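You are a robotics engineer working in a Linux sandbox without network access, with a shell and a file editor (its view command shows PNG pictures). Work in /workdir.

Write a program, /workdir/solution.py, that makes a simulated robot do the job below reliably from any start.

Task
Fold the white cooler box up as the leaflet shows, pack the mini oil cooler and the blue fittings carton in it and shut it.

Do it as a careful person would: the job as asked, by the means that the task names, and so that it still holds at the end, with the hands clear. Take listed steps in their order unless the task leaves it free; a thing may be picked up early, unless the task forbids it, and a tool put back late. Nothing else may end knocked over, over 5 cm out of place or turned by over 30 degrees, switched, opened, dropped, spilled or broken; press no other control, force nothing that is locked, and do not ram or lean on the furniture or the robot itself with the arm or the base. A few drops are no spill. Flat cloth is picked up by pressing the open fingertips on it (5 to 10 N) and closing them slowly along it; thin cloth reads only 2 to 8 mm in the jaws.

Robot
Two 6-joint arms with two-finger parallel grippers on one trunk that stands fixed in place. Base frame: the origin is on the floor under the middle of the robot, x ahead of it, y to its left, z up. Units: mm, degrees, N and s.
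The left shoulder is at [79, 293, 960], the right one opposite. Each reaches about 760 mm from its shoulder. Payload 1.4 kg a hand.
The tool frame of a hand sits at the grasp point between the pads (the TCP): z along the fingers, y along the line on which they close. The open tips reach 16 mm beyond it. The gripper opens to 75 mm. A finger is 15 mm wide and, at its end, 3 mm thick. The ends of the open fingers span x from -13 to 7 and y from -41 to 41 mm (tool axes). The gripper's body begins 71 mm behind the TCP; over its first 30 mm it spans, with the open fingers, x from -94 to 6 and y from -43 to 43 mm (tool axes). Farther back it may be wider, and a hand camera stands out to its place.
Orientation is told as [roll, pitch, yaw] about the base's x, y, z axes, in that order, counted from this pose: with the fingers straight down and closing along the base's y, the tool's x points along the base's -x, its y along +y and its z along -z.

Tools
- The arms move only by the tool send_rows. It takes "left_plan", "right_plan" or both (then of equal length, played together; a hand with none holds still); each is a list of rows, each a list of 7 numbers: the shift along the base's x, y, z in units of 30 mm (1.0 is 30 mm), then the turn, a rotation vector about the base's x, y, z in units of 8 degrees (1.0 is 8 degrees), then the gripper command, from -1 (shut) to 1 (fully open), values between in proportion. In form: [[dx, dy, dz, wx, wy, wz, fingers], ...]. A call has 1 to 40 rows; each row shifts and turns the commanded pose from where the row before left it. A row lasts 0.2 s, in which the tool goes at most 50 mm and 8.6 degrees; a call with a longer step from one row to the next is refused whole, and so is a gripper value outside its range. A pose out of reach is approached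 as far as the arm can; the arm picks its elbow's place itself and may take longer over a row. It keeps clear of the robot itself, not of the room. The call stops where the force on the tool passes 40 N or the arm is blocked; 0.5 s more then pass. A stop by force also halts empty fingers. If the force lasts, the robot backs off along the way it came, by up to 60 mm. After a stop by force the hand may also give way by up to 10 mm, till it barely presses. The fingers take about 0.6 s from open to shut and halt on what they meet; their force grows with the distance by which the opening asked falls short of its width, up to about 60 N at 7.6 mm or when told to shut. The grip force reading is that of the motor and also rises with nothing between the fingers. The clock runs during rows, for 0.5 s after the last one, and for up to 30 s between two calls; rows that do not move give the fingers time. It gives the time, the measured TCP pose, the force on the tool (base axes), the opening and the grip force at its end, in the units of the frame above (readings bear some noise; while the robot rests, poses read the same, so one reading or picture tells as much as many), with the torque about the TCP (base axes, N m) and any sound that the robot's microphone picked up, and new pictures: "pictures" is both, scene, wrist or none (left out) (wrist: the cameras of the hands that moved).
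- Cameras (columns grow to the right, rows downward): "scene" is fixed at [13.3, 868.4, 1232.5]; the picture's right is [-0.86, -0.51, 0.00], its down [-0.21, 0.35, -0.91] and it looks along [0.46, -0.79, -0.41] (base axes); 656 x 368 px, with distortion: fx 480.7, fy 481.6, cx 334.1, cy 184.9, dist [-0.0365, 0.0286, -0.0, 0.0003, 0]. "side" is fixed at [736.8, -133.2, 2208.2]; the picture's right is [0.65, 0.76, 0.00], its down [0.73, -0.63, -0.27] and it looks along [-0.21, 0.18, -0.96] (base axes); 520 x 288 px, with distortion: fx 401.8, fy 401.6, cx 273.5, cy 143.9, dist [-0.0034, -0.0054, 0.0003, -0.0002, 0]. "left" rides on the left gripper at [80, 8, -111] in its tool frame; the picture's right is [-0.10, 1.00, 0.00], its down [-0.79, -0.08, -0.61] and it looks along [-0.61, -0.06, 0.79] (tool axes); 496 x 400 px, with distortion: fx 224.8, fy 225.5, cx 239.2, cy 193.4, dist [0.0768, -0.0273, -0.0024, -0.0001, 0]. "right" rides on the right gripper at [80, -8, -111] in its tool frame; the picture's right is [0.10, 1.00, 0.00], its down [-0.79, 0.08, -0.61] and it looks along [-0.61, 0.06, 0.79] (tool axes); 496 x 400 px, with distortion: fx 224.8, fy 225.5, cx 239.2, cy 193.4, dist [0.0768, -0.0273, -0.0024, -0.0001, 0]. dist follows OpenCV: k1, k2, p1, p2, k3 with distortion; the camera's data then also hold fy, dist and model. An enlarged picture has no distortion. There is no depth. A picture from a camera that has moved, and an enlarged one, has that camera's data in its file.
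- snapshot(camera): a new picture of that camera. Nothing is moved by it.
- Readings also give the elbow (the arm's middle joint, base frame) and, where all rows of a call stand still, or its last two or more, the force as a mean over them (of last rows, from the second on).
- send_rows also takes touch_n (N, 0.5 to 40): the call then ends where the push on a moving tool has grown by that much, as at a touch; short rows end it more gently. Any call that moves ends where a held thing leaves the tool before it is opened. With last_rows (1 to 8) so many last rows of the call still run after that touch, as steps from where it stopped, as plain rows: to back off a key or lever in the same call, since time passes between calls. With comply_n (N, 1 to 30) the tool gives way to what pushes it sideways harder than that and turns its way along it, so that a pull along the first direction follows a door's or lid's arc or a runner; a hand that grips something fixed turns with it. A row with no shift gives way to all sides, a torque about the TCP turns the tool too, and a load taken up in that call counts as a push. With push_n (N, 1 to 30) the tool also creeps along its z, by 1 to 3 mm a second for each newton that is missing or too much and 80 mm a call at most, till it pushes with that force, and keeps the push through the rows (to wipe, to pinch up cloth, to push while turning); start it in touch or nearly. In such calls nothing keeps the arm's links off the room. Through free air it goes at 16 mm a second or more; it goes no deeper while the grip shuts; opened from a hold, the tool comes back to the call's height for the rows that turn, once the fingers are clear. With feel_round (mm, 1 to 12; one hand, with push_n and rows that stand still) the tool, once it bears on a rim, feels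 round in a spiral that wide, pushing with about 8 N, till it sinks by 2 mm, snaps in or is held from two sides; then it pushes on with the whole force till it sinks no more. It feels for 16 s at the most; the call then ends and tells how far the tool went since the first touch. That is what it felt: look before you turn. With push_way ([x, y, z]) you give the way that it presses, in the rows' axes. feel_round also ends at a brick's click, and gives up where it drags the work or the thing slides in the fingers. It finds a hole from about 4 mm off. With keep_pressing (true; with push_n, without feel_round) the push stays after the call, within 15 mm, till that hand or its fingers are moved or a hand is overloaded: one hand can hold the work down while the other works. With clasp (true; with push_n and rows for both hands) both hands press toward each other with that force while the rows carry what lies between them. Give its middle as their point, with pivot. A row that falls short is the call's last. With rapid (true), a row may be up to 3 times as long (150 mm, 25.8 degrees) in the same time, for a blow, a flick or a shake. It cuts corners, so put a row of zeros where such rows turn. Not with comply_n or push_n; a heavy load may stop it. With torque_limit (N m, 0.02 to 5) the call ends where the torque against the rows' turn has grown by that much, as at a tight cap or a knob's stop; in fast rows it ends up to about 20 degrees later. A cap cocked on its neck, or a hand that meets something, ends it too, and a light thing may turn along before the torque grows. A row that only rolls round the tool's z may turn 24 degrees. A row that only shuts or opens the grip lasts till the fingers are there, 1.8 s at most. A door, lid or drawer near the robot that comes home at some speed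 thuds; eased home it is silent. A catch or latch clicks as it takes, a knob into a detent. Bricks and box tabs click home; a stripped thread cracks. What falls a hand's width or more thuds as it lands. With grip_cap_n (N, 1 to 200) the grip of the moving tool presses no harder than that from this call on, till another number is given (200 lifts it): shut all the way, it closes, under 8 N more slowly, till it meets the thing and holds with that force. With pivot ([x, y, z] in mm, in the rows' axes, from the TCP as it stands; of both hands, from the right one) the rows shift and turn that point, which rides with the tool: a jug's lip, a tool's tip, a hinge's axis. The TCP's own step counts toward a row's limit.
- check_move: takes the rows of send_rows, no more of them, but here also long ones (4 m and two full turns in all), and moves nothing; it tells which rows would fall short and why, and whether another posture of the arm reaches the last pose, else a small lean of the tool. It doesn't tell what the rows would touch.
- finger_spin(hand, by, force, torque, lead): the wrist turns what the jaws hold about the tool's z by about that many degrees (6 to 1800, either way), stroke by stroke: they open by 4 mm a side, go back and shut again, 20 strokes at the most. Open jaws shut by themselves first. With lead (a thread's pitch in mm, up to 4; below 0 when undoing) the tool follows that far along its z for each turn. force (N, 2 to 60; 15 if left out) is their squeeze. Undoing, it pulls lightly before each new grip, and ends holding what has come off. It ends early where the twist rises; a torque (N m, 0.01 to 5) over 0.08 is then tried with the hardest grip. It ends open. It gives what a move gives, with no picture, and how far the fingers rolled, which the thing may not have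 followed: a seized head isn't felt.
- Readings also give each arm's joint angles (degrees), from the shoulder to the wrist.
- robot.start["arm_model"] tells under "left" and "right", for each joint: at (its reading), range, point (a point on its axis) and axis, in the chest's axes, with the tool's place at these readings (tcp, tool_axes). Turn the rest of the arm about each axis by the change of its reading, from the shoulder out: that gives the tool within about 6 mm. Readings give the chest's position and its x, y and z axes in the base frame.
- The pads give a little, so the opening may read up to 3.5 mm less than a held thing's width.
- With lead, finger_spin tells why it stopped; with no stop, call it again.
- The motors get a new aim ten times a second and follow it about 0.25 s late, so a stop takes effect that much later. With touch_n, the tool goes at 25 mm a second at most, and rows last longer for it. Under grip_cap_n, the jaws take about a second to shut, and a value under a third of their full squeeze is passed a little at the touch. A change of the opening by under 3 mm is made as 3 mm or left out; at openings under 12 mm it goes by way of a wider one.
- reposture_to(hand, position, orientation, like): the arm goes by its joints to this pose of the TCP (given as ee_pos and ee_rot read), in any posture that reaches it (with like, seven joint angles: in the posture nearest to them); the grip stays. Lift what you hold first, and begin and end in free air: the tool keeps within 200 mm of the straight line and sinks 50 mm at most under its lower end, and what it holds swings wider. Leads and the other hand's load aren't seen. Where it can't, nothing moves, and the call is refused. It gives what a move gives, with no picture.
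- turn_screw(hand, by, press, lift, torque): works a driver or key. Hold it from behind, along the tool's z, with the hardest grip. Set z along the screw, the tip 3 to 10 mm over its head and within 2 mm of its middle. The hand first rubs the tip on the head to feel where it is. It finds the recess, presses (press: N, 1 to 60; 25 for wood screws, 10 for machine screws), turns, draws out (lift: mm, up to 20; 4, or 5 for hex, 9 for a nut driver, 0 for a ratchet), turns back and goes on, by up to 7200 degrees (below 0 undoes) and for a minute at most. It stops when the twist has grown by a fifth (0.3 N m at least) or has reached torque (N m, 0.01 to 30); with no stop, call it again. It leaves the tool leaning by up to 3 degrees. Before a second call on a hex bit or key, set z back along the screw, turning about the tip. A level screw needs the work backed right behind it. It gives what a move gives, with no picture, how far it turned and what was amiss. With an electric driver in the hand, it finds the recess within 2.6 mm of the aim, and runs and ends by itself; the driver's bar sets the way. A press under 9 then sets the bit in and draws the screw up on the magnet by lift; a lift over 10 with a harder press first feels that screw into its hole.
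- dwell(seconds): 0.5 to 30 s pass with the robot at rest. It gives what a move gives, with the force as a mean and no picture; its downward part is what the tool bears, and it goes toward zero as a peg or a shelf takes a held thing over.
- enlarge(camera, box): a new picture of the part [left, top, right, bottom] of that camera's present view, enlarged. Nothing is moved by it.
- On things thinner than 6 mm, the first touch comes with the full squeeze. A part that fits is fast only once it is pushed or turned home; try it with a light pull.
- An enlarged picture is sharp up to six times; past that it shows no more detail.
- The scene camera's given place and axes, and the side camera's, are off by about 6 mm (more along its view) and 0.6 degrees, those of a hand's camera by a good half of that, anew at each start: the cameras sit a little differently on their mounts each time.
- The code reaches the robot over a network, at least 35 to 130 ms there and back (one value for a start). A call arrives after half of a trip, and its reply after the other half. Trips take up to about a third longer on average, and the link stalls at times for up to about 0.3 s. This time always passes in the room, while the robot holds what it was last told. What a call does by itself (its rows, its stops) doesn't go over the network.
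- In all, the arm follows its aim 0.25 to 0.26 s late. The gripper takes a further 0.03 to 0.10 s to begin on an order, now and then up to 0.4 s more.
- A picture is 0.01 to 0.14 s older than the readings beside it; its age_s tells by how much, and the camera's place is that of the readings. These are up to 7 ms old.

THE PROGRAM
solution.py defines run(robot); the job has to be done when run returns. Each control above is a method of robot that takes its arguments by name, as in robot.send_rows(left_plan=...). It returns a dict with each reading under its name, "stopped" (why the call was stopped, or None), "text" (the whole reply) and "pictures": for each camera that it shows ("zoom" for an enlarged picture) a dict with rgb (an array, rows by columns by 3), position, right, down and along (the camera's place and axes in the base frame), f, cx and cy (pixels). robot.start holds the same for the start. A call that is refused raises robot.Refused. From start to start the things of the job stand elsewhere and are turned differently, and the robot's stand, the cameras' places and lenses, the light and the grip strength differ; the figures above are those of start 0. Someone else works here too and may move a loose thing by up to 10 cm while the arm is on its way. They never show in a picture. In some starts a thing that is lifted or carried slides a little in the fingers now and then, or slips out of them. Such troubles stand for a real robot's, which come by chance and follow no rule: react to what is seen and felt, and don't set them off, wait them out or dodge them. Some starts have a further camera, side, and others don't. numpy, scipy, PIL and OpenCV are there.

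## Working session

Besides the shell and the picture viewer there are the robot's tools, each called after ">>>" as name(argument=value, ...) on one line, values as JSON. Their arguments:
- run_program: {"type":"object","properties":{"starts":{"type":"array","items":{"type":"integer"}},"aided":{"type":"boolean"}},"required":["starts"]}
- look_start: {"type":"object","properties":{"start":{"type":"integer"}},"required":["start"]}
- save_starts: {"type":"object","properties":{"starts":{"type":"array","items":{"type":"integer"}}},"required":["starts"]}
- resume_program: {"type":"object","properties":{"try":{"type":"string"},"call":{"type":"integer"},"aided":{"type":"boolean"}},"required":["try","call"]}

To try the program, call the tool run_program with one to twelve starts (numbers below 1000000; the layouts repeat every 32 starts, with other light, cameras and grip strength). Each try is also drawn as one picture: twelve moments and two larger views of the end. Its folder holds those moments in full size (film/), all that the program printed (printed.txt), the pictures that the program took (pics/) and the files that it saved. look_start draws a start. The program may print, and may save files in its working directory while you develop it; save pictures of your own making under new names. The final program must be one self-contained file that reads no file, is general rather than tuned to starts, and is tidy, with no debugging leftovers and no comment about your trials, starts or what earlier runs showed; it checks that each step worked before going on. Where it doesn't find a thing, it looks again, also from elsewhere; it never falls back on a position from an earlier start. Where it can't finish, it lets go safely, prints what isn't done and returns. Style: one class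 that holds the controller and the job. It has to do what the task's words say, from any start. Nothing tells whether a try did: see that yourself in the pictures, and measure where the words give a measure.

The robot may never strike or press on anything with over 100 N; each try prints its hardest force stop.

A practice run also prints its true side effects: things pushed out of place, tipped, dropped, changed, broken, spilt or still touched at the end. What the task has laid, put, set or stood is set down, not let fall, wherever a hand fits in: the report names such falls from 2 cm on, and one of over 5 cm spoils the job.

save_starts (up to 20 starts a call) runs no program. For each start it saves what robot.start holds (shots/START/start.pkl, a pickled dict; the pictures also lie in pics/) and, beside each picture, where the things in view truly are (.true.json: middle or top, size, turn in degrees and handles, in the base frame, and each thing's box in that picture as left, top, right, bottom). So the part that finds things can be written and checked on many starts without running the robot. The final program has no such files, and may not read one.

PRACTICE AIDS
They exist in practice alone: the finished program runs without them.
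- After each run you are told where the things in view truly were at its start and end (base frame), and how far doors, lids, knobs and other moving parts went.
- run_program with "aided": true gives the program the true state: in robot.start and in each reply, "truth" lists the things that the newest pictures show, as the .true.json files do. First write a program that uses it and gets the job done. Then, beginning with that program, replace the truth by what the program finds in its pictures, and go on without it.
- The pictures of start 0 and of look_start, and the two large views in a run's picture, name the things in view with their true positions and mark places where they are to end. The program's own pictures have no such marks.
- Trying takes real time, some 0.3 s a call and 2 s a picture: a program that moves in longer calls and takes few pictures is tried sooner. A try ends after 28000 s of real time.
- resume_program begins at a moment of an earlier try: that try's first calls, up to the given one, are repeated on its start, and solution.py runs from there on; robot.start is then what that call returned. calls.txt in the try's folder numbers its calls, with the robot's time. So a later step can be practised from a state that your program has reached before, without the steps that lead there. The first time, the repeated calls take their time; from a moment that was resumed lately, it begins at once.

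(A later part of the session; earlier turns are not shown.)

```bash
cd /workdir; ls; ls dev runs; wc -l dev/*.py solution.py
```

```text
dev
pics
runs
shots
solution.py
start0
dev:
__pycache__
aid.py
base.py
cal.pkl
ctl.py
dry.py
e1.py
e2.py
fold.py
geo.py
job.py
lay.py
lg.py
m1.png
m2.png
model.pkl
mont.py
ortho.png
ortho.py
t1.py
t2.py
t3.py
t3b.py
t4.py
t5.py
t6.py
t7.py

runs:
002_start0
004_start0
005_start0
006_start10
006_start42
007_start10
007_start42
008_start10
009_start10
010_start10
011_start10
012_start10
013_start10
014_start10
015_start10
016_start10
017_start10
018_start10
019_start10
020_start10
021_start10
022_start10
023_start10
024_start10
025_start10
026_start10
027_start10
028_start10
029_start10
030_start10
   34 dev/aid.py
   34 dev/base.py
  184 dev/ctl.py
   40 dev/dry.py
   23 dev/e1.py
   29 dev/e2.py
  175 dev/fold.py
  151 dev/geo.py
  248 dev/job.py
   11 dev/lay.py
   14 dev/lg.py
   14 dev/mont.py
   25 dev/ortho.py
   20 dev/t1.py
   19 dev/t2.py
   33 dev/t3.py
   35 dev/t3b.py
   18 dev/t4.py
   17 dev/t5.py
   18 dev/t6.py
   35 dev/t7.py
   19 solution.py
 1196 total
```

```bash
cd /workdir; cat dev/job.py
```

```text
import itertools
from geo import *
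H=('left','right'); OTHER={'left':'right','right':'left'}; UP=np.array([0,0,1.]); Z3=np.zeros(3); TIP=np.array([0,0,16.])
KJ=np.array([80,80,80,10,10,10.]); FR=np.array([.25,.85,.55,.55,.5,.4]); TABLE=740.
HINGE={'RS':(None,(91.5,0),(1,0)),'LS':(None,(-91.5,0),(-1,0)),
 'RF':('RS',(115,-68.2),(0,-1)),'RB':('RS',(115,68.2),(0,1)),'LF':('LS',(-115,-68.2),(0,-1)),'LB':('LS',(-115,68.2),(0,1)),
 'FW':(None,(0,-71.6),(0,-1)),'WT':('FW',(0,-116.7),(0,-1)),'IW':('WT',(0,-123.5),(0,-1)),
 'BW':(None,(0,71.5),(0,1)),'LID':('BW',(0,116.5),(0,1)),'RW':('LID',(87.1,195),(1,0)),'LW':('LID',(-87.1,195),(-1,0)),'TK':('LID',(0,249.7),(0,1))}
def mirror(P): return [(-x,y) for x,y in P[::-1]]
def both(P): return P+mirror(P)
SHAPE={None:both([(91.5,-71.6),(91.5,71.5)]),'RS':[(91.5,-68.6),(136.5,-68.6),(136.5,68.6),(91.5,68.6)],
 'RF':[(95,-127),(124.4,-127),(134.4,-107),(134.4,-68.2),(95,-68.2)],'RB':[(95,68.2),(134.4,68.2),(134.4,101),(124.3,120.4),(95,120.4)],
 'FW':both([(92.9,-116.7),(92.9,-71.6)]),'WT':both([(88.4,-123.5),(88.4,-116.7)]),'IW':both([(85.4,-166.6),(88.3,-123.5)]),
 'BW':both([(92.9,71.5),(92.9,116.5)]),'LID':both([(87.2,116.5),(87.2,249.7)]),'TK':both([(81.5,249.7),(70,286)]),
 'RW':[(87.1,123.3),(94.4,124.7),(100.2,128.3),(109,137.3),(116.3,148.7),(123.8,163.5),(123.8,228.2),(87.1,243)]}
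for k in('S','F','B','W'): SHAPE['L'+k]=mirror(SHAPE['R'+k])
def panel(n,ang):
    if n is None: return np.eye(4)
    par,p,u=HINGE[n]; return panel(par,ang)@about((*p,0),np.cross((*u,0),UP)*ang.get(n,0))
def rim(P,step):
    P=np.array(P,float); return np.vstack([np.linspace(a,b,int(np.linalg.norm(b-a)/step)+1,endpoint=False) for a,b in zip(P,np.roll(P,-1,0))])
RIM={n:np.pad(rim(P,12),((0,0),(0,1))) for n,P in SHAPE.items()}
def cloud(ang,names=SHAPE): return np.vstack([ap(panel(n,ang),RIM[n]) for n in names])
def cs(a): return np.cos(np.radians(a)),np.sin(np.radians(a))
def lerp(A,B,s): return TF(rv(logR(B[:3,:3]@A[:3,:3].T)*s)@A[:3,:3],A[:3,3]*(1-s)+B[:3,3]*s)
def frame(z,x):
    z=unit(z); x=unit(x-z*(z@x)); return np.c_[x,np.cross(z,x),z]
def pose(p,R,off=TIP): return TF(R,np.asarray(p,float)-R@off)
def dist(A,B): return np.sqrt(np.maximum((A*A).sum(1)[:,None]+(B*B).sum(1)-2*A@B.T,0))
def corner(R,d):
    C=np.array([(x,y,15.5) for x in(5.5,-4) for y in(2.5,-2.5)]); k=C@R.T@d; wt=np.exp((k-k.max())/.7); return wt@C/wt.sum()
FINGER=np.array([(0,2,5,9),(-10,5,-18,16),(-22,10,-45,23)]); PALM=np.array([(x,y,z,27) for x,u,z in((-15,22,-85),(-70,22,-85),(-44,40,-105)) for y in(u,-u)]+[(-44,0,-135,38),(82,0,-113,24),(35,0,-118,14)])
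LINKS=[(4,(339,0,324),43),(3,(339,0,380),40),(3,(300,0,385),40),(3,(265,0,324),50),(2,(210,0,324),46),(2,(150,0,324),41),(2,(90,0,320),41)]
def spheres(h,q,w):
    T,L=fk(h,q,True); S=np.vstack([FINGER+(0,w/2,0,0),(FINGER+(0,w/2,0,0))*(1,-1,1,1),PALM]); S[:,:3]=ap(T,S[:,:3])
    return np.vstack([S]+[np.r_[ap(L[i],p),r] for i,p,r in LINKS])
def gap(A,B): return (dist(A[:,:3],B[:,:3])-A[:,None,3]-B[:,3]).min()
def off_platform(S): return (np.hypot(np.maximum(S[:,0]-160,0),np.maximum(S[:,2]-845,0))-S[:,3]).min()
def skin(w):
    E=np.vstack([np.linspace(a,b,7) for a,b in(((6.5,3,16),(6.5,21,-50)),((-5,3,16),(-75,10,-55)),((0,3,16),(-35,18,-55)))])+(0,w/2,0)
    E=np.vstack([E,[(x,y,z) for x in(6,-27,-60,-94) for y,z in((15,-71),(45,-71),(67,-95))],[(104,8,-115),(82,20,-95),(-44,50,-160),(6,0,-160),(-94,0,-160)]])
    return np.vstack([E,E*(1,-1,1)])
def loaded(h,q,off,F): return q+np.degrees(jac(h,q,off)[:3].T@F/KJ)
def slack(q): return min((q-LO).min(),(HI-q).min(),q[2]-18)
def above(h,T,dz):
    p=ap(T,TIP)+UP*dz; ax=unit(np.cross(p-BASE[h],UP))
    for a in range(0,60,3):
        A=pose(p,rv(ax*a)@T[:3,:3]); q=ik(h,A)
        if q is not None and q[2]>34 and q[3]>-84: return A
    return TF(None,UP*dz)@T
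PARK={h:pose((370,sg*320,900),R0) for h,sg in(('left',1),('right',-1))}
class Trouble(Exception): pass
class Key:
    """A wanted tool pose, with the force that its point `off` is to exert, the opening and the least number of rows."""
    def __init__(s,T,F=Z3,w=0,off=TIP,rows=1): s.T,s.F,s.w,s.off,s.rows=T,np.array(F,float),w,np.array(off,float),rows
    def but(s,**kw): return Key(**{**s.__dict__,'rows':1,**kw})
def between(a,b,t): return Key(lerp(a.T,b.T,t),a.F+(b.F-a.F)*t,a.w+(b.w-a.w)*t,a.off+(b.off-a.off)*t)
def touch_down(k): return [k.but(T=TF(None,UP*14)@k.T,F=Z3),k.but(F=-1.5*UP,rows=4),k.but(rows=3)]
def room(h,keys):
    """spheres that the arm takes up at these keys, or None if one is out of reach"""
    S=[]
    Q=[ik(h,k.T) for k in keys]
    if any(q is None or slack(q)<4 or q[2]<30 for q in Q): return None
    for k,q in zip(keys,Q):
        S.append(spheres(h,q,k.w))
        if k.F.any():
            q=loaded(h,q,k.off,k.F)
            if slack(q)<1.5: return None
            S.append(spheres(h,q,k.w))
    S=np.vstack(S); return S if off_platform(S)>3 else None
class Job:
    def __init__(s,robot):
        s.robot=robot; s.last=dict(robot.start)
        s.cmd={h:toolT(s.last,h) for h in H}; s.bias={h:np.zeros(6) for h in H}; s.sgn={h:np.zeros(6) for h in H}
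        s.key={h:Key(s.true(h),w=s.last[h+'_width']) for h in H}; s.holder=None
    def call(s,name,**kw):
        r=getattr(s.robot,name)(**kw); s.last.update(r); return r
    def P(s,p): return ap(s.B,p)
    def V(s,v): return s.B[:3,:3]@np.asarray(v,float)
    def tip(s,h): return ap(inv(s.B)@s.true(h),s.key[h].off)
    # ---- motion
    def command(s,h,k):
        q=ik(h,s.raw(h,k.T)); q0=ik(h,s.raw(h,s.key[h].T))
        if q is None: raise Trouble('a pose is out of reach')
        if q0 is not None: s.sgn[h]=np.clip(s.sgn[h]+(q-q0)/.15,-1,1)
        s.key[h]=k
        return fk(h,np.clip(loaded(h,q,k.off,k.F)+FR*s.sgn[h]*max(0,1-np.linalg.norm(k.F)/14)+s.bias[h],LO+.4,HI-.4))
    def play(s,plans,**kw):
        """plans: hand -> one key per row"""
        n=max(map(len,plans.values())); rows={h:[] for h in plans}
        for i in range(n):
            C={h:s.command(h,K[min(i,len(K)-1)]) for h,K in plans.items()}
            D={h:np.r_[(C[h][:3,3]-s.cmd[h][:3,3])/30,logR(C[h][:3,:3]@s.cmd[h][:3,:3].T)/8] for h in C}
            m=max(1,int(np.ceil(max(max(np.linalg.norm(d[:3])/1.64,np.linalg.norm(d[3:])/1.06) for d in D.values()))))
            for h in C: rows[h]+=[[*map(float,D[h]/m),float(np.clip(s.key[h].w/37.5-1,-1,1))]]*m; s.cmd[h]=C[h]
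        for i in range(0,len(rows[h]),40):
            r=s.call('send_rows',**{h+'_plan':R[i:i+40] for h,R in rows.items()},**kw)
            short=[k+str(v) for k,v in r.items() if 'out of reach' in k]
            if r['stopped'] or short: raise Trouble(r['stopped'] or short[0])
    def rows(s,h,keys,step=30.):
        a=s.key[h]; out=[]
        for b in keys:
            n=max(b.rows,int(np.ceil(max(np.linalg.norm(b.T[:3,3]-a.T[:3,3])/step,np.linalg.norm(logR(b.T[:3,:3]@a.T[:3,:3].T))/7))))
            out+=[between(a,b,(i+1)/n) for i in range(n)]; a=b
        return out
    def move(s,h,*keys,**kw):
        """the other hand, if it holds the box down, bears half of the sideways load"""
        plans={h:s.rows(h,keys)}
        if s.holder==OTHER[h]:
            k=s.key[s.holder]; plans[s.holder]=[k.but(F=np.r_[-.45*a.F[:2],k.F[2]]) for a in plans[h]]
        s.play(plans,**kw)
    def exerted(s,h):
        k=s.key[h]; J=jac(h,joints(s.last,h),k.off)[:3]
        return k.F+np.linalg.solve(J/KJ@J.T*1000,ap(k.T,k.off)-ap(s.true(h),k.off))
    def settle(s,h,tol=1.5,tries=2):
        for i in range(tries):
            k=s.key[h]
            if np.linalg.norm(ap(k.T,k.off)-ap(s.true(h),k.off))<tol: break
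            s.bias[h]=s.bias[h]+.8*(ik(h,s.raw(h,k.T))-joints(s.last,h)); s.play({h:[k]})
    def rise(s,*hands,z=75):
        plans={}
        for h in hands:
            k=s.key[h]; dz=TABLE+z-ap(k.T,TIP)[2]
            keys=([k.but(F=Z3,rows=2)] if k.F.any() else [])+([k.but(T=above(h,k.T,dz),F=Z3)] if dz>3 else [])
            if keys: plans[h]=s.rows(h,keys)
            if s.holder==h: s.holder=None
        if plans: s.play(plans)
    def sweep(s,start,goal):
        Q={h:(ik(h,start[h].T),ik(h,goal.get(h,start[h]).T)) for h in H}; n=1
        while True:
            J={h:np.linspace(a,b,n+1) for h,(a,b) in Q.items()}; P={h:[fk(h,q) for q in J[h]] for h in goal}
            if all(np.linalg.norm(a[:3,3]-b[:3,3])<46 and np.linalg.norm(logR(a[:3,:3]@b[:3,:3].T))<8 for p in P.values() for a,b in zip(p,p[1:])): break
            n+=1+n//8
        plans={}
        for h in goal:
            z=np.array([ap(T,TIP)[2] for T in P[h]]); lift=np.maximum(0,np.linspace(z[0],z[-1],n+1)-z)
            plans[h]=[goal[h].but(T=TF(None,UP*d)@T) for T,d in zip(P[h][1:],lift[1:])]
        S=[[spheres(h,J[h][i],max(start[h].w,goal.get(h,start[h]).w)) for h in H] for i in range(1,n+1)]
        return plans,min(min(gap(a,b),off_platform(a)+10,off_platform(b)+10) for a,b in S)
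    def goto(s,goal):
        """through free air, by way of the parking places where the hands would meet"""
        park={h:goal[h].but(T=PARK[h]) for h in goal}; best=None
        routes=[[goal]]+[[{h:park[h]},{OTHER[h]:goal[OTHER[h]]},{h:goal[h]}] for h in goal if len(goal)>1]+[[park,goal]]
        for route in routes:
            at=dict(s.key); legs=[]; clear=999
            for leg in route:
                plans,c=s.sweep(at,leg); legs.append(plans); clear=min(clear,c); at.update(leg)
            if best is None or clear>best[0]+3: best=(clear,legs)
            if clear>6: break
        for h in goal: s.bias[h]=s.bias[h]*0
        for plans in best[1]: s.play(plans)
    # ---- choosing postures
    def holds(s,h,spots,press,obstacles):
        out=[]; E=skin(0)
        for i,p in enumerate(spots):
            p=s.P(np.r_[p,1.5]); d=p-BASE[h]; az=np.degrees(np.arctan2(d[1],d[0]))
            for lean,daz,roll in itertools.product((8,20,32,44,54),(0,-30,30,-60,60),(0,-45,45,-90,90)):
                d=np.r_[cs(az+daz),0]; R=frame(d*cs(lean)[1]-UP*cs(lean)[0],-d)@rv([0,0,roll]); off=corner(R,-UP)
                k=Key(pose(p,R,off),-min(press,13500/np.linalg.norm((p-BASE[h])[:2]))*UP,0,off); W=ap(k.T,E)
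                if (W[:,2]-TABLE+.3*(E[:,2]-16)).min()<-4 or(len(obstacles) and dist(W,obstacles).min()<14): continue
                S=room(h,[k])
                if S is not None: out.append((i*4+lean*.15+abs(daz)*.05+abs(roll)*.02,k,S))
        return sorted(out,key=lambda c:c[0])
    def team(s,options,spots,press,sweeps=()):
        """options: (cost, hand, function giving keys). Puts the holder down and the worker over its first key."""
        C=np.vstack([cloud(s.ang),*sweeps]); obstacles=s.P(C[C[:,2]>8]); holds={}; best=None; seen=0
        for cost,h,make in sorted(options,key=lambda c:c[0]):
            if best and cost>best[0]-2: break
            keys=make(); S=room(h,keys)
            if S is None: continue
            o=OTHER[h]
            if o not in holds:
                holds[o]=s.holds(o,spots,press,obstacles); k=s.key[o]
                if s.holder==o and min(np.linalg.norm(s.tip(o)[:2]-p) for p in spots)<20 and(not len(obstacles) or dist(ap(k.T,skin(0)),obstacles).min()>12):
                    holds[o].insert(0,(-4,k,room(o,[k])))
            for c2,k,S2 in holds[o]:
                if best and cost+c2>best[0]: break
                g=gap(S,S2); c=cost+c2+max(0,20-g)*.8
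                if g>0 and(best is None or c<best[0]): best=(c,h,keys,k,g,make)
        if best is None: raise Trouble('no posture for both hands')
        c,h,keys,k,g,make=best; o=OTHER[h]; s.note('team %s cost %.0f gap %.0f'%(h,c,g),getattr(make,'info',''),'holder',ap(inv(s.B)@k.T,k.off),s.B[:3,:3].T@k.T[:3,2]*10)
        hover=keys[0].but(T=above(h,keys[0].T,max(0,TABLE+70-ap(keys[0].T,TIP)[2])))
        if k is s.key[o]:
            s.rise(h); s.goto({h:hover}); s.play({o:[k.but(F=-min(press,13500/np.linalg.norm((k.T[:3,3]-BASE[o])[:2]))*UP)]})
        else:
            s.rise(*H); s.goto({h:hover,o:k.but(T=above(o,k.T,70),F=Z3)})
            s.play({o:s.rows(o,touch_down(k))}); s.holder=o
        return h,make
    def pushes(s,n,e,track,lean,w=30,along=(0,),hands=H,most=45):
        """options to push with the pad of the outer finger; track(a): list of (point, force, rows) in the box frame"""
        out=[]
        for h,lam,b,sg,a in itertools.product(hands,(7,11,15,20,25,32,40),(0,10,-10,20,-20,28,-28),(1,-1),along):
            def make(lam=lam,b=b,sg=sg,a=a):
                N,E=s.V(n),s.V(e); R=frame(-UP+np.tan(np.radians(lam))*N+np.tan(np.radians(b))*E,sg*E); wd=max(w,min(75,560/lam))
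                off=np.array([corner(R,-UP)[0],-np.sign(R[:,1]@N)*wd/2,15])
                return [Key(pose(s.P(p),R,off),s.V(F),wd,off,rows) for p,F,rows in track(a)]
            make.info=(lam,b,sg,a)
            if lam<=most: out.append((abs(np.log(lam/lean))*14+abs(b)*.2+abs(a)*.08,h,make))
        return out
    # ---- folds
    def crease(s,name,L,M,over,spots,along,press=28,dwell=4):
        par,p,u=HINGE[name]; u=np.array((*u,0.)); e=np.cross(u,UP); p=np.array((*p,0.)); Ft=M/L*1000; Fr=min(3*Ft,21); r=L*.64
        def track(a):
            pt=lambda x,z:p+e*a+u*x+UP*z; F=lambda x,z:u*x+UP*z
            def face(b,f=1,r=r):
                c,sn=cs(b); return pt(r*c+2*sn,r*sn-2*c),F(-sn,c)*f*M/r*1000
            edge=lambda b:pt(L*cs(b)[0],L*cs(b)[1]-1)
            return [(pt(L+12,12),Z3,1),(pt(L+12,-.5),F(0,-6),5),(pt(L,-.5),F(-6,-7),4),(pt(L,-.5),F(-Fr,-6),3),(pt(L,-.5),F(-Fr,Ft+1),2),
                    (edge(22),F(-Fr,.4*Ft),2),(edge(42),F(-.6*Fr,-.3*Ft),2),(*face(75),3),(*face(110),3),(*face(min(over,140)),3),(*face(over,1.3),3),
                    (*face(130,.6),2),(*face(95,0),2),(*face(60,0),2),(pt(L*.9,L+12),Z3,1)]
        sweeps=[cloud({**s.ang,name:b},[n for n in HINGE if name in(n,HINGE[n][0])]) for b in(45,90,115,over)]
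        h,make=s.team(s.pushes(-u,e,track,22,along=along),spots,press,sweeps)
        for attempt in range(3):
            s.look(h); keys=make(); s.move(h,keys[0]); s.settle(h)
            s.move(h,*keys[1:4]); s.show('edge',h); s.move(h,*keys[4:8]); s.look(h); s.show('lifted',h)
            if s.ang[name]>40: break
            s.rise(h)
        else: raise Trouble('the flap did not lift')
        s.move(h,*keys[8:11]); s.call('dwell',seconds=dwell); s.show('over',h)
        s.move(h,*keys[11:]); s.look(h); s.show('done',h)
    def slide(s,goal,press=14):
        B0=s.B; mid=TF(None,(0,55,0)); Bs=[lerp(B0@mid,goal@mid,t)@inv(mid) for t in np.linspace(0,1,5)]; best=None
        spots=[(sg*x,y) for sg in(1,-1) for x,y in((115,0),(115,-95),(115,92),(105,195),(50,-145),(45,267),(55,94))]
        def keys(h,p):
            P=[ap(B,(*p,1.5)) for B in Bs]; out=[]
            if min(q[0] for q in P)<s.edge+15: return
            for lean in(12,24,36,48):
                out=[]
                for i,q in enumerate(P):
                    d=unit((q-BASE[h])*(1,1,0)); R=frame(d*cs(lean)[1]-UP*cs(lean)[0],-d)@rv([0,0,45 if h=='right' else -45]); off=corner(R,-UP)
                    v=P[min(i+1,4)]-P[max(i-1,0)]; out.append(Key(pose(q,R,off),press*(.5*v/(np.linalg.norm(v)+3)-UP),0,off,3))
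                S=room(h,out)
                if S is not None: return lean,out,S.reshape(5,-1,4)
        K={h:{p:k for p in spots if(k:=keys(h,p))} for h in H}
        for(a,A),(b,B) in itertools.product(K['left'].items(),K['right'].items()):
            d=np.linalg.norm(np.subtract(a,b)); g=min(gap(x,y) for x,y in zip(A[2],B[2])); c=A[0]+B[0]-min(d,300)*.3+max(0,30-g)
            if d>180 and g>0 and(best is None or c<best[0]): best=(c,{'left':A[1],'right':B[1]},a,b)
        if best is None: raise Trouble('no way to slide the blank')
        K=best[1]; s.note('slide',best[0],best[2:]); s.rise(*H); s.goto({h:K[h][0].but(T=above(h,K[h][0].T,60),F=Z3) for h in H})
        s.play({h:s.rows(h,touch_down(K[h][0].but(F=-press*UP))) for h in H})
        n=int(max(np.linalg.norm(K[h][4].T[:3,3]-K[h][0].T[:3,3]) for h in H)/45)+1
        s.play({h:s.rows(h,[K[h][0].but(rows=2)]+[k.but(rows=n) for k in K[h][1:]],99) for h in H})
        for i in range(3):
            0 and s.note([(K[h][4].T[:3,3]-s.true(h)[:3,3]).round() for h in H],[s.exerted(h).round() for h in H])
            if max(np.linalg.norm(ap(K[h][4].T,TIP)-ap(s.true(h),TIP)) for h in H)<6: break
            s.play({h:s.rows(h,[K[h][4].but(F=np.r_[np.clip(s.exerted(h)[:2],-.7*press,.7*press),-press],rows=4)]) for h in H})
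        s.play({h:s.rows(h,[s.key[h].but(T=s.true(h),F=-press*UP,rows=2)],99) for h in H})
        s.B=goal; s.rise(*H); s.look(*H); s.show('slid')
```

```bash
cd /workdir; cat dev/aid.py; cat solution.py; cat dev/geo.py
```

```text
"""dev subclass: truth instead of perception, offline arm model, logging"""
import pickle,copy
from job import *
import ctl
np.set_printoptions(precision=1,suppress=True,linewidth=200)
class Aid(Job):
    def __init__(s,robot,tag='10'):
        M=pickle.load(open('/workdir/dev/model.pkl','rb')); s.model={h:M[tag,h] for h in H}; s.tang={}; s.log=[('start',{},robot.start,{})]
        super().__init__(robot); s.see(robot.start); s.look(); s.edge=245
    def see(s,r):
        o=type('o',(),{})(); o.ang=s.tang; ctl.Ctl.see(o,r)
        if hasattr(o,'Bt'): s.Bt,s.tb=o.Bt,o.tb
        if 'truth' in r: s.T=o.T
    def look(s,*h): s.B=s.Bt; s.ang={n:s.tang.get(n,0) for n in HINGE}
    def true(s,h,T=None):
        X=s.model[h]; q=joints(s.last,h) if T is None else ik(h,T)
        return T if q is None else twist(X[3])@fk(h,q+X[0]+X[1]*grav(h,q))
    def raw(s,h,T):
        X=s.model[h]; q=ik(h,inv(twist(X[3]))@T)
        return T if q is None else fk(h,q-X[0]-X[1]*grav(h,q))
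    def call(s,name,**kw):
        r=super().call(name,**kw); s.see(r)
        for k,v in r.items():
            if 'sound' in k or 'heard' in k: print('   SOUND',k,v)
        s.log.append((name,kw,r,copy.deepcopy({k:getattr(s,k) for k in('cmd','bias','sgn','key','holder','B','tang')}))); return r
    def resume(s,run,n):
        s.log=pickle.load(open('/workdir/runs/%s/log.pkl'%run,'rb'))[:n+1]; t=s.tang; s.__dict__.update(copy.deepcopy(s.log[n][3])); s.tang.update(t); s.look()
    def save(s): pickle.dump(s.log,open('log.pkl','wb'))
    def note(s,*a): print('  ',*a)
    def show(s,tag,*hs):
        o='%d t%.0f %s'%(len(s.log)-1,s.last['time'],tag)
        for h in hs: o+=' %s%s F%s w%.0f'%(h[0],s.tip(h),(-s.B[:3,:3].T@np.array(s.last[h+'_wrist_force'])).round(),s.last[h+'_width'])
        o+=' '+' '.join('%s%.0f'%(k,v) for k,v in s.tang.items() if abs(v)>1.5)+' B%d,%d,%d,%d,%d'%(*s.tb[0],s.tb[1],s.tb[2])
        print(' '.join(o.replace('.0,',',').replace('. ',' ').replace('.]',']').split()))
import sys; sys.path.insert(0,'/workdir/dev')
from aid import *
def run(robot):
    s=Aid(robot); s.resume('028_start10',8); L=45; Fr=15
    u=np.array([-1.,0,0]); e=np.cross(u,UP); p=np.array([-91.5,0,0]); pt=lambda x,z:p+e*25+u*x+UP*z; F=lambda x,z:u*x+UP*z
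    try:
      h,_=s.team(s.pushes(-u,e,lambda a:[(pt(L+12,12),Z3,1),(pt(L,0),F(-Fr,0),1)],8,hands=['left']),[(30,0),(50,0)],28)
      for lam,b,wd in((20,0,30),(35,0,30),(50,0,30),(11,0,55),(6,0,75),(6,-20,75)):
        s.look(); N,E=s.V(-u),s.V(e); R=frame(-UP+np.tan(np.radians(lam))*N+np.tan(np.radians(b))*E,-E); off=np.array([corner(R,-UP)[0],-np.sign(R[:,1]@N)*wd/2,15])
        K=lambda p,F,n=1:Key(pose(s.P(p),R,off),s.V(F),wd,off,n)
        s.move(h,K(pt(L+12,16),Z3)); s.settle(h); s.move(h,K(pt(L+12,-.5),F(0,-6),6)); o='%d %d z%.1f |'%(lam,b,s.tip(h)[2])
        s.move(h,K(pt(L,-.5),F(-6,-7),4),K(pt(L,-.5),F(-Fr,-6),3))
        for fz in(-6,-2,1,3,5,7,9,11):
            s.move(h,K(pt(L,-.5),F(-Fr,fz))); t=s.tip(h); f=-s.B[:3,:3].T@s.last[h+'_wrist_force']
            o+=' %d:(%.0f,%.1f F%.0f,%.0f a%.1f)'%(fz,t[0],t[2],f[0],f[2],s.tang['LS'])
            if s.tang['LS']>7 or t[0]>-110: break
        print(o); s.move(h,K(pt(L+5,22),Z3,3))
    except Trouble as e: print('TROUBLE',e)
    finally: s.save()
import numpy as np, cv2
from scipy.spatial.transform import Rotation as Rot
from scipy.optimize import least_squares
R0=np.diag([-1.,1.,-1.])
def rpy2R(rpy): return Rot.from_euler('xyz',rpy,degrees=True).as_matrix()@R0
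def R2rpy(R): return Rot.from_matrix(R@R0.T).as_euler('xyz',degrees=True)
def rv(v): return cv2.Rodrigues(np.radians(np.asarray(v,float)))[0]
def logR(R): return np.degrees(Rot.from_matrix(R).as_rotvec())
def TF(R=None,p=(0,0,0)):
    T=np.eye(4); T[:3,3]=p
    if R is not None: T[:3,:3]=R
    return T
def inv(T): return TF(T[:3,:3].T,-T[:3,:3].T@T[:3,3])
def ap(T,P): return np.asarray(P,float)@T[:3,:3].T+T[:3,3]
def about(p,w):
    R=rv(w); p=np.asarray(p,float); return TF(R,p-R@p)
def twist(x): return TF(rv(x[3:6]),x[:3])
def untwist(T): return np.r_[T[:3,3],logR(T[:3,:3])]
def unit(v): v=np.asarray(v,float); return v/np.linalg.norm(v)
def camT(c): return TF(np.c_[c['right'],c['down'],c['along']],c['position'])
def project(c,Pc):
    z=np.maximum(Pc[...,2],1.); x=Pc[...,0]/z; y=Pc[...,1]/z
    if 'dist' in c:
        k1,k2,p1,p2,k3=c['dist']; r2=np.minimum(x*x+y*y,2.6); s=1+r2*(k1+r2*(k2+r2*k3))
        x,y=x*s+2*p1*x*y+p2*(r2+2*x*x),y*s+p1*(r2+2*y*y)+2*p2*x*y
    return np.stack([c['cx']+c['f']*x,c['cy']+c.get('fy',c['f'])*y],-1)
# ---- arm
AX=np.array([[0,0,1],[0,1,0],[0,1,0],[0,1,0],[0,0,-1],[1,0,0]],float)
PT=np.array([[0,0,0],[20,0,0],[20,0,264],[265,0,324],[339,0,324],[339,0,324]],float)
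QZ=np.array([0,0,90,0,90,0.])
LO=np.array([-148,-88,2,-88,2,-118.]);HI=np.array([173,118,175,88,178,118.])
TOOL0=TF(np.array([[0,0,1],[0,1,0],[-1,0,0.]]),(505.3,0,280))
SG={'left':np.array([-1,1,1,1,-1,-1.]),'right':np.ones(6)}
BASE={'left':np.array([60,300,960.]),'right':np.array([60,-300,960.])}
def fk(h,q,links=False):
    T=TF(None,BASE[h]); L=[]
    for a,p,d in zip(AX,PT,(np.asarray(q)-QZ)*SG[h]):
        T=T@about(p,a*d); L.append(T)
    return (T@TOOL0,L) if links else T@TOOL0
def ik(h,T):
    R=T[:3,:3]; W=T[:3,3]-166.3*R[:,2]-44*R[:,0]-BASE[h]
    a=np.arctan2(W[1],W[0]); r=np.hypot(W[0],W[1])-20
    M=rv([0,0,-np.degrees(a)])@R@TOOL0[:3,:3].T
    z=M[:,0]; b=np.arcsin(np.clip(-z[1],-1,1)); pit=np.arctan2(-z[2],z[0])
    if pit<-np.pi/2: pit+=2*np.pi
    N=(rv([0,np.degrees(pit),0])@rv([0,0,-np.degrees(b)])).T@M
    roll=np.arctan2(N[2,1],N[1,1])
    x=r-74*np.cos(pit); y=W[2]+74*np.sin(pit); d=np.hypot(x,y); l1,l2=264,np.hypot(245,60)
    c=(d*d-l1*l1-l2*l2)/(2*l1*l2)
    if abs(c)>1: return None
    e=np.arccos(c); j2=np.arctan2(x,y)-np.arctan2(l2*np.sin(e),l1+l2*np.cos(e)); j3=e-np.arctan2(245,60)
    return np.degrees([a,j2,j3,pit-j2-j3,b,roll])*SG[h]+QZ
def margin(h,T):
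    q=ik(h,T)
    return -99 if q is None else min((q-LO).min(),(HI-q).min(),q[2]-20)
def joints(r,h): return np.delete(r[h+'_joint angles'],2)
def toolT(r,h): return TF(rpy2R(r[h+'_ee_rot']),r[h+'_ee_pos'])
# ---- blank outline (right half)
HALF=[(0,-166.6),(33,-166.6),(35.3,-169.6),(65.5,-169.6),(68,-166.6),(85.4,-166.6),(88.3,-123.6),(88.5,-116.8),(92.9,-116.8),None,
      (95,-127),(124.4,-127),(134.4,-107),(134.4,-68.6),(136.5,-68.6),(136.5,68.6),(134.4,68.6),(134.4,101),(124.3,120.4),(95,120.4),None,
      (87.4,123.3),(94.4,124.7),(100.2,128.3),(109,137.3),(116.3,148.7),(123.8,163.5),(123.8,228.2),(87.4,243),(87.4,250),(81.5,250),(70,286),(0,286),None,
      (31.7,-68),(31.7,-62.7),(69,-62.7),(69,-68),(31.7,-68),None,(95,68.6),(95,120.4)][:-3]
def outline(step=4.):
    P=[];N=[]
    for sg in(1,-1):
        for a,b in zip(HALF,HALF[1:]):
            if a is None or b is None: continue
            a=np.array(a,float);b=np.array(b,float);L=np.linalg.norm(b-a)
            if L<5.5: continue
            n=max(1,int((L-3)/step)); t=(b-a)/L
            for s in (np.arange(n)+.5)/n*(L-3)+1.5:
                P.append([(a+t*s)[0]*sg,(a+t*s)[1],1.5]);N.append([t[1]*sg,-t[0],0])
    return np.array(P),np.array(N)
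OP,ON=outline()
def find_edges(img,uv,n,reach):
    s=np.arange(-reach-2,reach+2.01,.5)
    X=uv[:,None,:]+n[:,None,:]*s[None,:,None]
    v=cv2.remap(img,X[...,0].astype('f4'),X[...,1].astype('f4'),cv2.INTER_LINEAR,borderMode=cv2.BORDER_REPLICATE)
    g=(v[:,:-4]-v[:,4:])
    sc=g*np.exp(-.5*(s[2:-2]/(1.5*reach))**2)
    k=np.clip(sc.argmax(1),1,g.shape[1]-2); i=np.arange(len(k))
    a,b,c=g[i,k-1],g[i,k],g[i,k+1]
    off=s[2:-2][k]+.5*np.clip(.5*(a-c)/np.minimum(a-2*b+c,-1e-6),-1,1)
    return off,b,v[i,k],v[i,k+4]
def fit_flat(c,Tcb,reaches=(25,14,8,4,2.5,2.5),mask=None):
    """pose of blank in the camera frame"""
    img=cv2.GaussianBlur(c['rgb'][...,2].astype('f4'),(0,0),.7); h,w=img.shape
    white=np.percentile(img,85)
    for reach in reaches:
        Pc=ap(Tcb,OP); uv=project(c,Pc); tg=np.cross([0,0,1.],ON)
        t=project(c,ap(Tcb,OP+tg*.5))-uv; t/=np.linalg.norm(t,axis=1)[:,None]+1e-9
        n=np.c_[t[:,1],-t[:,0]]; n*=np.sign(((project(c,ap(Tcb,OP+ON*.5))-uv)*n).sum(1))[:,None]
        ok=(Pc[:,2]>30)&(uv[:,0]>3)&(uv[:,0]<w-4)&(uv[:,1]>3)&(uv[:,1]<h-4)&(np.hypot(Pc[:,0],Pc[:,1])<1.6*Pc[:,2])
        off,g,vi,vo=find_edges(img,uv,n,reach)
        tgt=uv+n*off[:,None]
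        if mask is not None:
            q=np.clip(tgt.round().astype(int),0,[w-1,h-1]); ok&=~mask[q[:,1],q[:,0]]
        vis=ok.sum()
        ok&=(g>.13*white)&(vi>.55*white)
        if ok.sum()<15: return Tcb,0,9,None
        cen=OP[ok].mean(0); C=TF(None,cen)
        f=lambda x: ((project(c,ap(Tcb@C@twist(x)@inv(C),OP[ok]))-tgt[ok])*n[ok]).sum(1)
        r=least_squares(f,np.zeros(6),loss='cauchy',f_scale=max(.3,reach/6),max_nfev=15)
        Tcb=Tcb@C@twist(r.x)@inv(C)
    good=abs(r.fun)<.7
    return Tcb,int(good.sum()),float(np.median(abs(r.fun))),(OP[ok][good],tgt[ok][good],n[ok][good])
def finger_mask(c,width,Tct,grow=3):
    h,w=c['rgb'].shape[:2]; m=np.zeros((h,w),'u1')
    for sg in(1,-1):
        for part in ([(x,y,z) for x,y,z in [(6.5,0,16),(-5,0,16),(6.5,3,16),(-5,3,16),(6.5,0,-10),(6.5,7,-10),(-30,0,-10),(-30,5,-10)]],
                     [(6.5,0,-10),(6.5,7,-10),(-30,0,-10),(-30,5,-10),(6.5,0,-62),(6.5,23,-62),(6.5,23,-48),(-94,0,-62),(-94,10,-62)]):
            P=np.array(part,float);P[:,1]=sg*(P[:,1]+width/2)
            cv2.fillConvexPoly(m,cv2.convexHull(project(c,ap(Tct,P)).round().astype('i4')),1)
    P=np.array([(x,y,z) for x in(6,-94) for y in(-45,45) for z in(-60,-100)],float)
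    cv2.fillConvexPoly(m,cv2.convexHull(project(c,ap(Tct,P)).round().astype('i4')),1)
    return cv2.dilate(m,np.ones((2*grow+1,)*2,'u1'))>0
def boxT(x,y,yaw,z=741.5): return TF(rv([0,0,yaw]),(x,y,z))
def truth_box(tr):
    T={t['name'].replace('white cooler box','').strip():t for t in tr}
    return T
def rays(c,uv):
    uv=np.asarray(uv,float); x=(uv[...,0]-c['cx'])/c['f']; y=(uv[...,1]-c['cy'])/c.get('fy',c['f'])
    if 'dist' in c:
        K=np.array([[c['f'],0,c['cx']],[0,c.get('fy',c['f']),c['cy']],[0,0,1]])
        xy=cv2.undistortPoints(uv.reshape(-1,1,2),K,np.array(c['dist'],float)).reshape(uv.shape); x,y=xy[...,0],xy[...,1]
    return np.stack([x,y,np.ones_like(x)],-1)
def tip_ray(z,Tct,sg):
    """camera ray to the apex of a finger in an enlarged picture"""
    g=cv2.GaussianBlur(z['rgb'][...,0].astype('f4'),(0,0),1.)
    a=project(z,ap(Tct,[6.5,0,16])); b=project(z,ap(Tct,[6.5,0,6])); d=unit(a-b)
    dark=np.percentile(g,4); bright=np.percentile(g,70)
    m=(g<dark+.42*(bright-dark)).astype('u1')
    m=cv2.morphologyEx(m,cv2.MORPH_OPEN,np.ones((9,9),'u1'))
    n,lab,st,_=cv2.connectedComponentsWithStats(m)
    k=1+np.argmax([(lab[-5]==i).sum() for i in range(1,n)])
    yy,xx=np.nonzero(lab==k); P=np.c_[xx,yy]; t=P@d; top=np.sort(t)[-4]
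    side=np.array([-d[1],d[0]]); band=P[(t>top-9)&(t<top-3)]@side
    uv=d*top+side*band.mean()
    return rays(z,uv),uv,np.ptp(band)
def jac(h,q,point=(0,0,0)):
    T,L=fk(h,q,True); P=ap(T,point); J=np.zeros((6,6))
    for j in range(6):
        a=L[j][:3,:3]@AX[j]*SG[h][j]; J[:3,j]=np.cross(a,P-ap(L[j],PT[j]))/1000; J[3:,j]=a
    return J
def grav(h,q):
    T,L=fk(h,q,True); tau=np.zeros(6)
    for i,p,m in [(1,[20,0,130],1.4),(2,[140,0,324],1.0),(3,[320,0,340],.45),(4,[370,0,324],.4),(5,[410,0,324],.6)]:
        P=ap(L[i],p)
        for j in range(i+1):
            a=L[j][:3,:3]@AX[j]*SG[h][j]; d=P-ap(L[j],PT[j]); tau[j]+=-9.81*m*(d[1]*a[0]-d[0]*a[1])/1000
    return tau
```

```bash
cd /workdir; cat runs/030_start10/printed.txt | cut -c1-400; cat dev/lg.py; cat > dev/blk.py <<'E'
import sys,glob,pickle; sys.path.insert(0,'/workdir/dev')
from job import *
np.set_printoptions(precision=0,suppress=True,linewidth=200)
rows=[]
for f in sorted(glob.glob('/workdir/runs/0[23]*/log.pkl')):
    try: L=pickle.load(open(f,'rb'))
    except Exception as e: continue
    for i,x in enumerate(L):
        if len(x)<4 or not isinstance(x[3],dict) or 'cmd' not in x[3]: continue
        name,kw,r,st=x
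        if r.get('stopped'): print(f[14:17],i,r['stopped'][:200],list(kw), {h:len(kw[h+'_plan']) for h in H if h+'_plan' in kw})
E
python dev/blk.py
```

```text
   team left cost 8 gap 19 (7, 0, -1, 0) holder [30.  -0.   1.5] [ 0.5  5.3 -8.5]
TROUBLE stopped in row 12 (right hand): the arm was blocked (hand on something outside); the commanded pose is now the measured one
import sys,pickle; sys.path.insert(0,'/workdir/dev')
from aid import *
run,a,b=sys.argv[1],int(sys.argv[2]),int(sys.argv[3]); hs=[{'l':'left','r':'right'}[c] for c in (sys.argv[4] if len(sys.argv)>4 else 'lr')]
L=pickle.load(open(f'/workdir/runs/{run}/log.pkl','rb'))
class R: start=L[0][2]
d=Aid(R)
for i,e in enumerate(L[:b+1]):
    r=e[2]; d.see(r); d.last.update(r)
    if i<max(a,1): continue
    st=e[3]; B=d.Bt; o='%d %s'%(i,e[0][:5])
    for h in hs:
        k=st['key'][h]
        o+=' %s%s want%s F%s FF%s w%.0f'%(h[0],ap(inv(B)@d.true(h),k.off).round(),ap(inv(B)@k.T,k.off).round(),(-B[:3,:3].T@np.array(d.last[h+'_wrist_force'])).round(),(B[:3,:3].T@k.F).round(),d.last[h+'_width'])
    print(' '.join(o.replace('. ',' ').replace('.]',']').split()),' '.join('%s%.0f'%(k,v) for k,v in d.tang.items() if abs(v)>1.5),d.tb[0],d.tb[1])
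023 14 stopped in row 5 (right hand): the force on the tool passed its limit at 40 N (the readings are from after the stop); the commanded pose is now the measured one ['right_plan'] {'right': 7}
024 19 stopped in row 1 (right hand): the arm was blocked (hand on something outside); the commanded pose is now the measured one ['left_plan', 'right_plan'] {'left': 2, 'right': 2}
028 24 stopped in row 11 (right hand): the force on the tool passed its limit at 40 N (the readings are from after the stop); the commanded pose is now the measured one ['right_plan', 'left_plan'] {'left': 12, 'right': 12}
030 10 stopped in row 12 (right hand): the arm was blocked (hand on something outside); the commanded pose is now the measured one ['right_plan'] {'right': 12}
```

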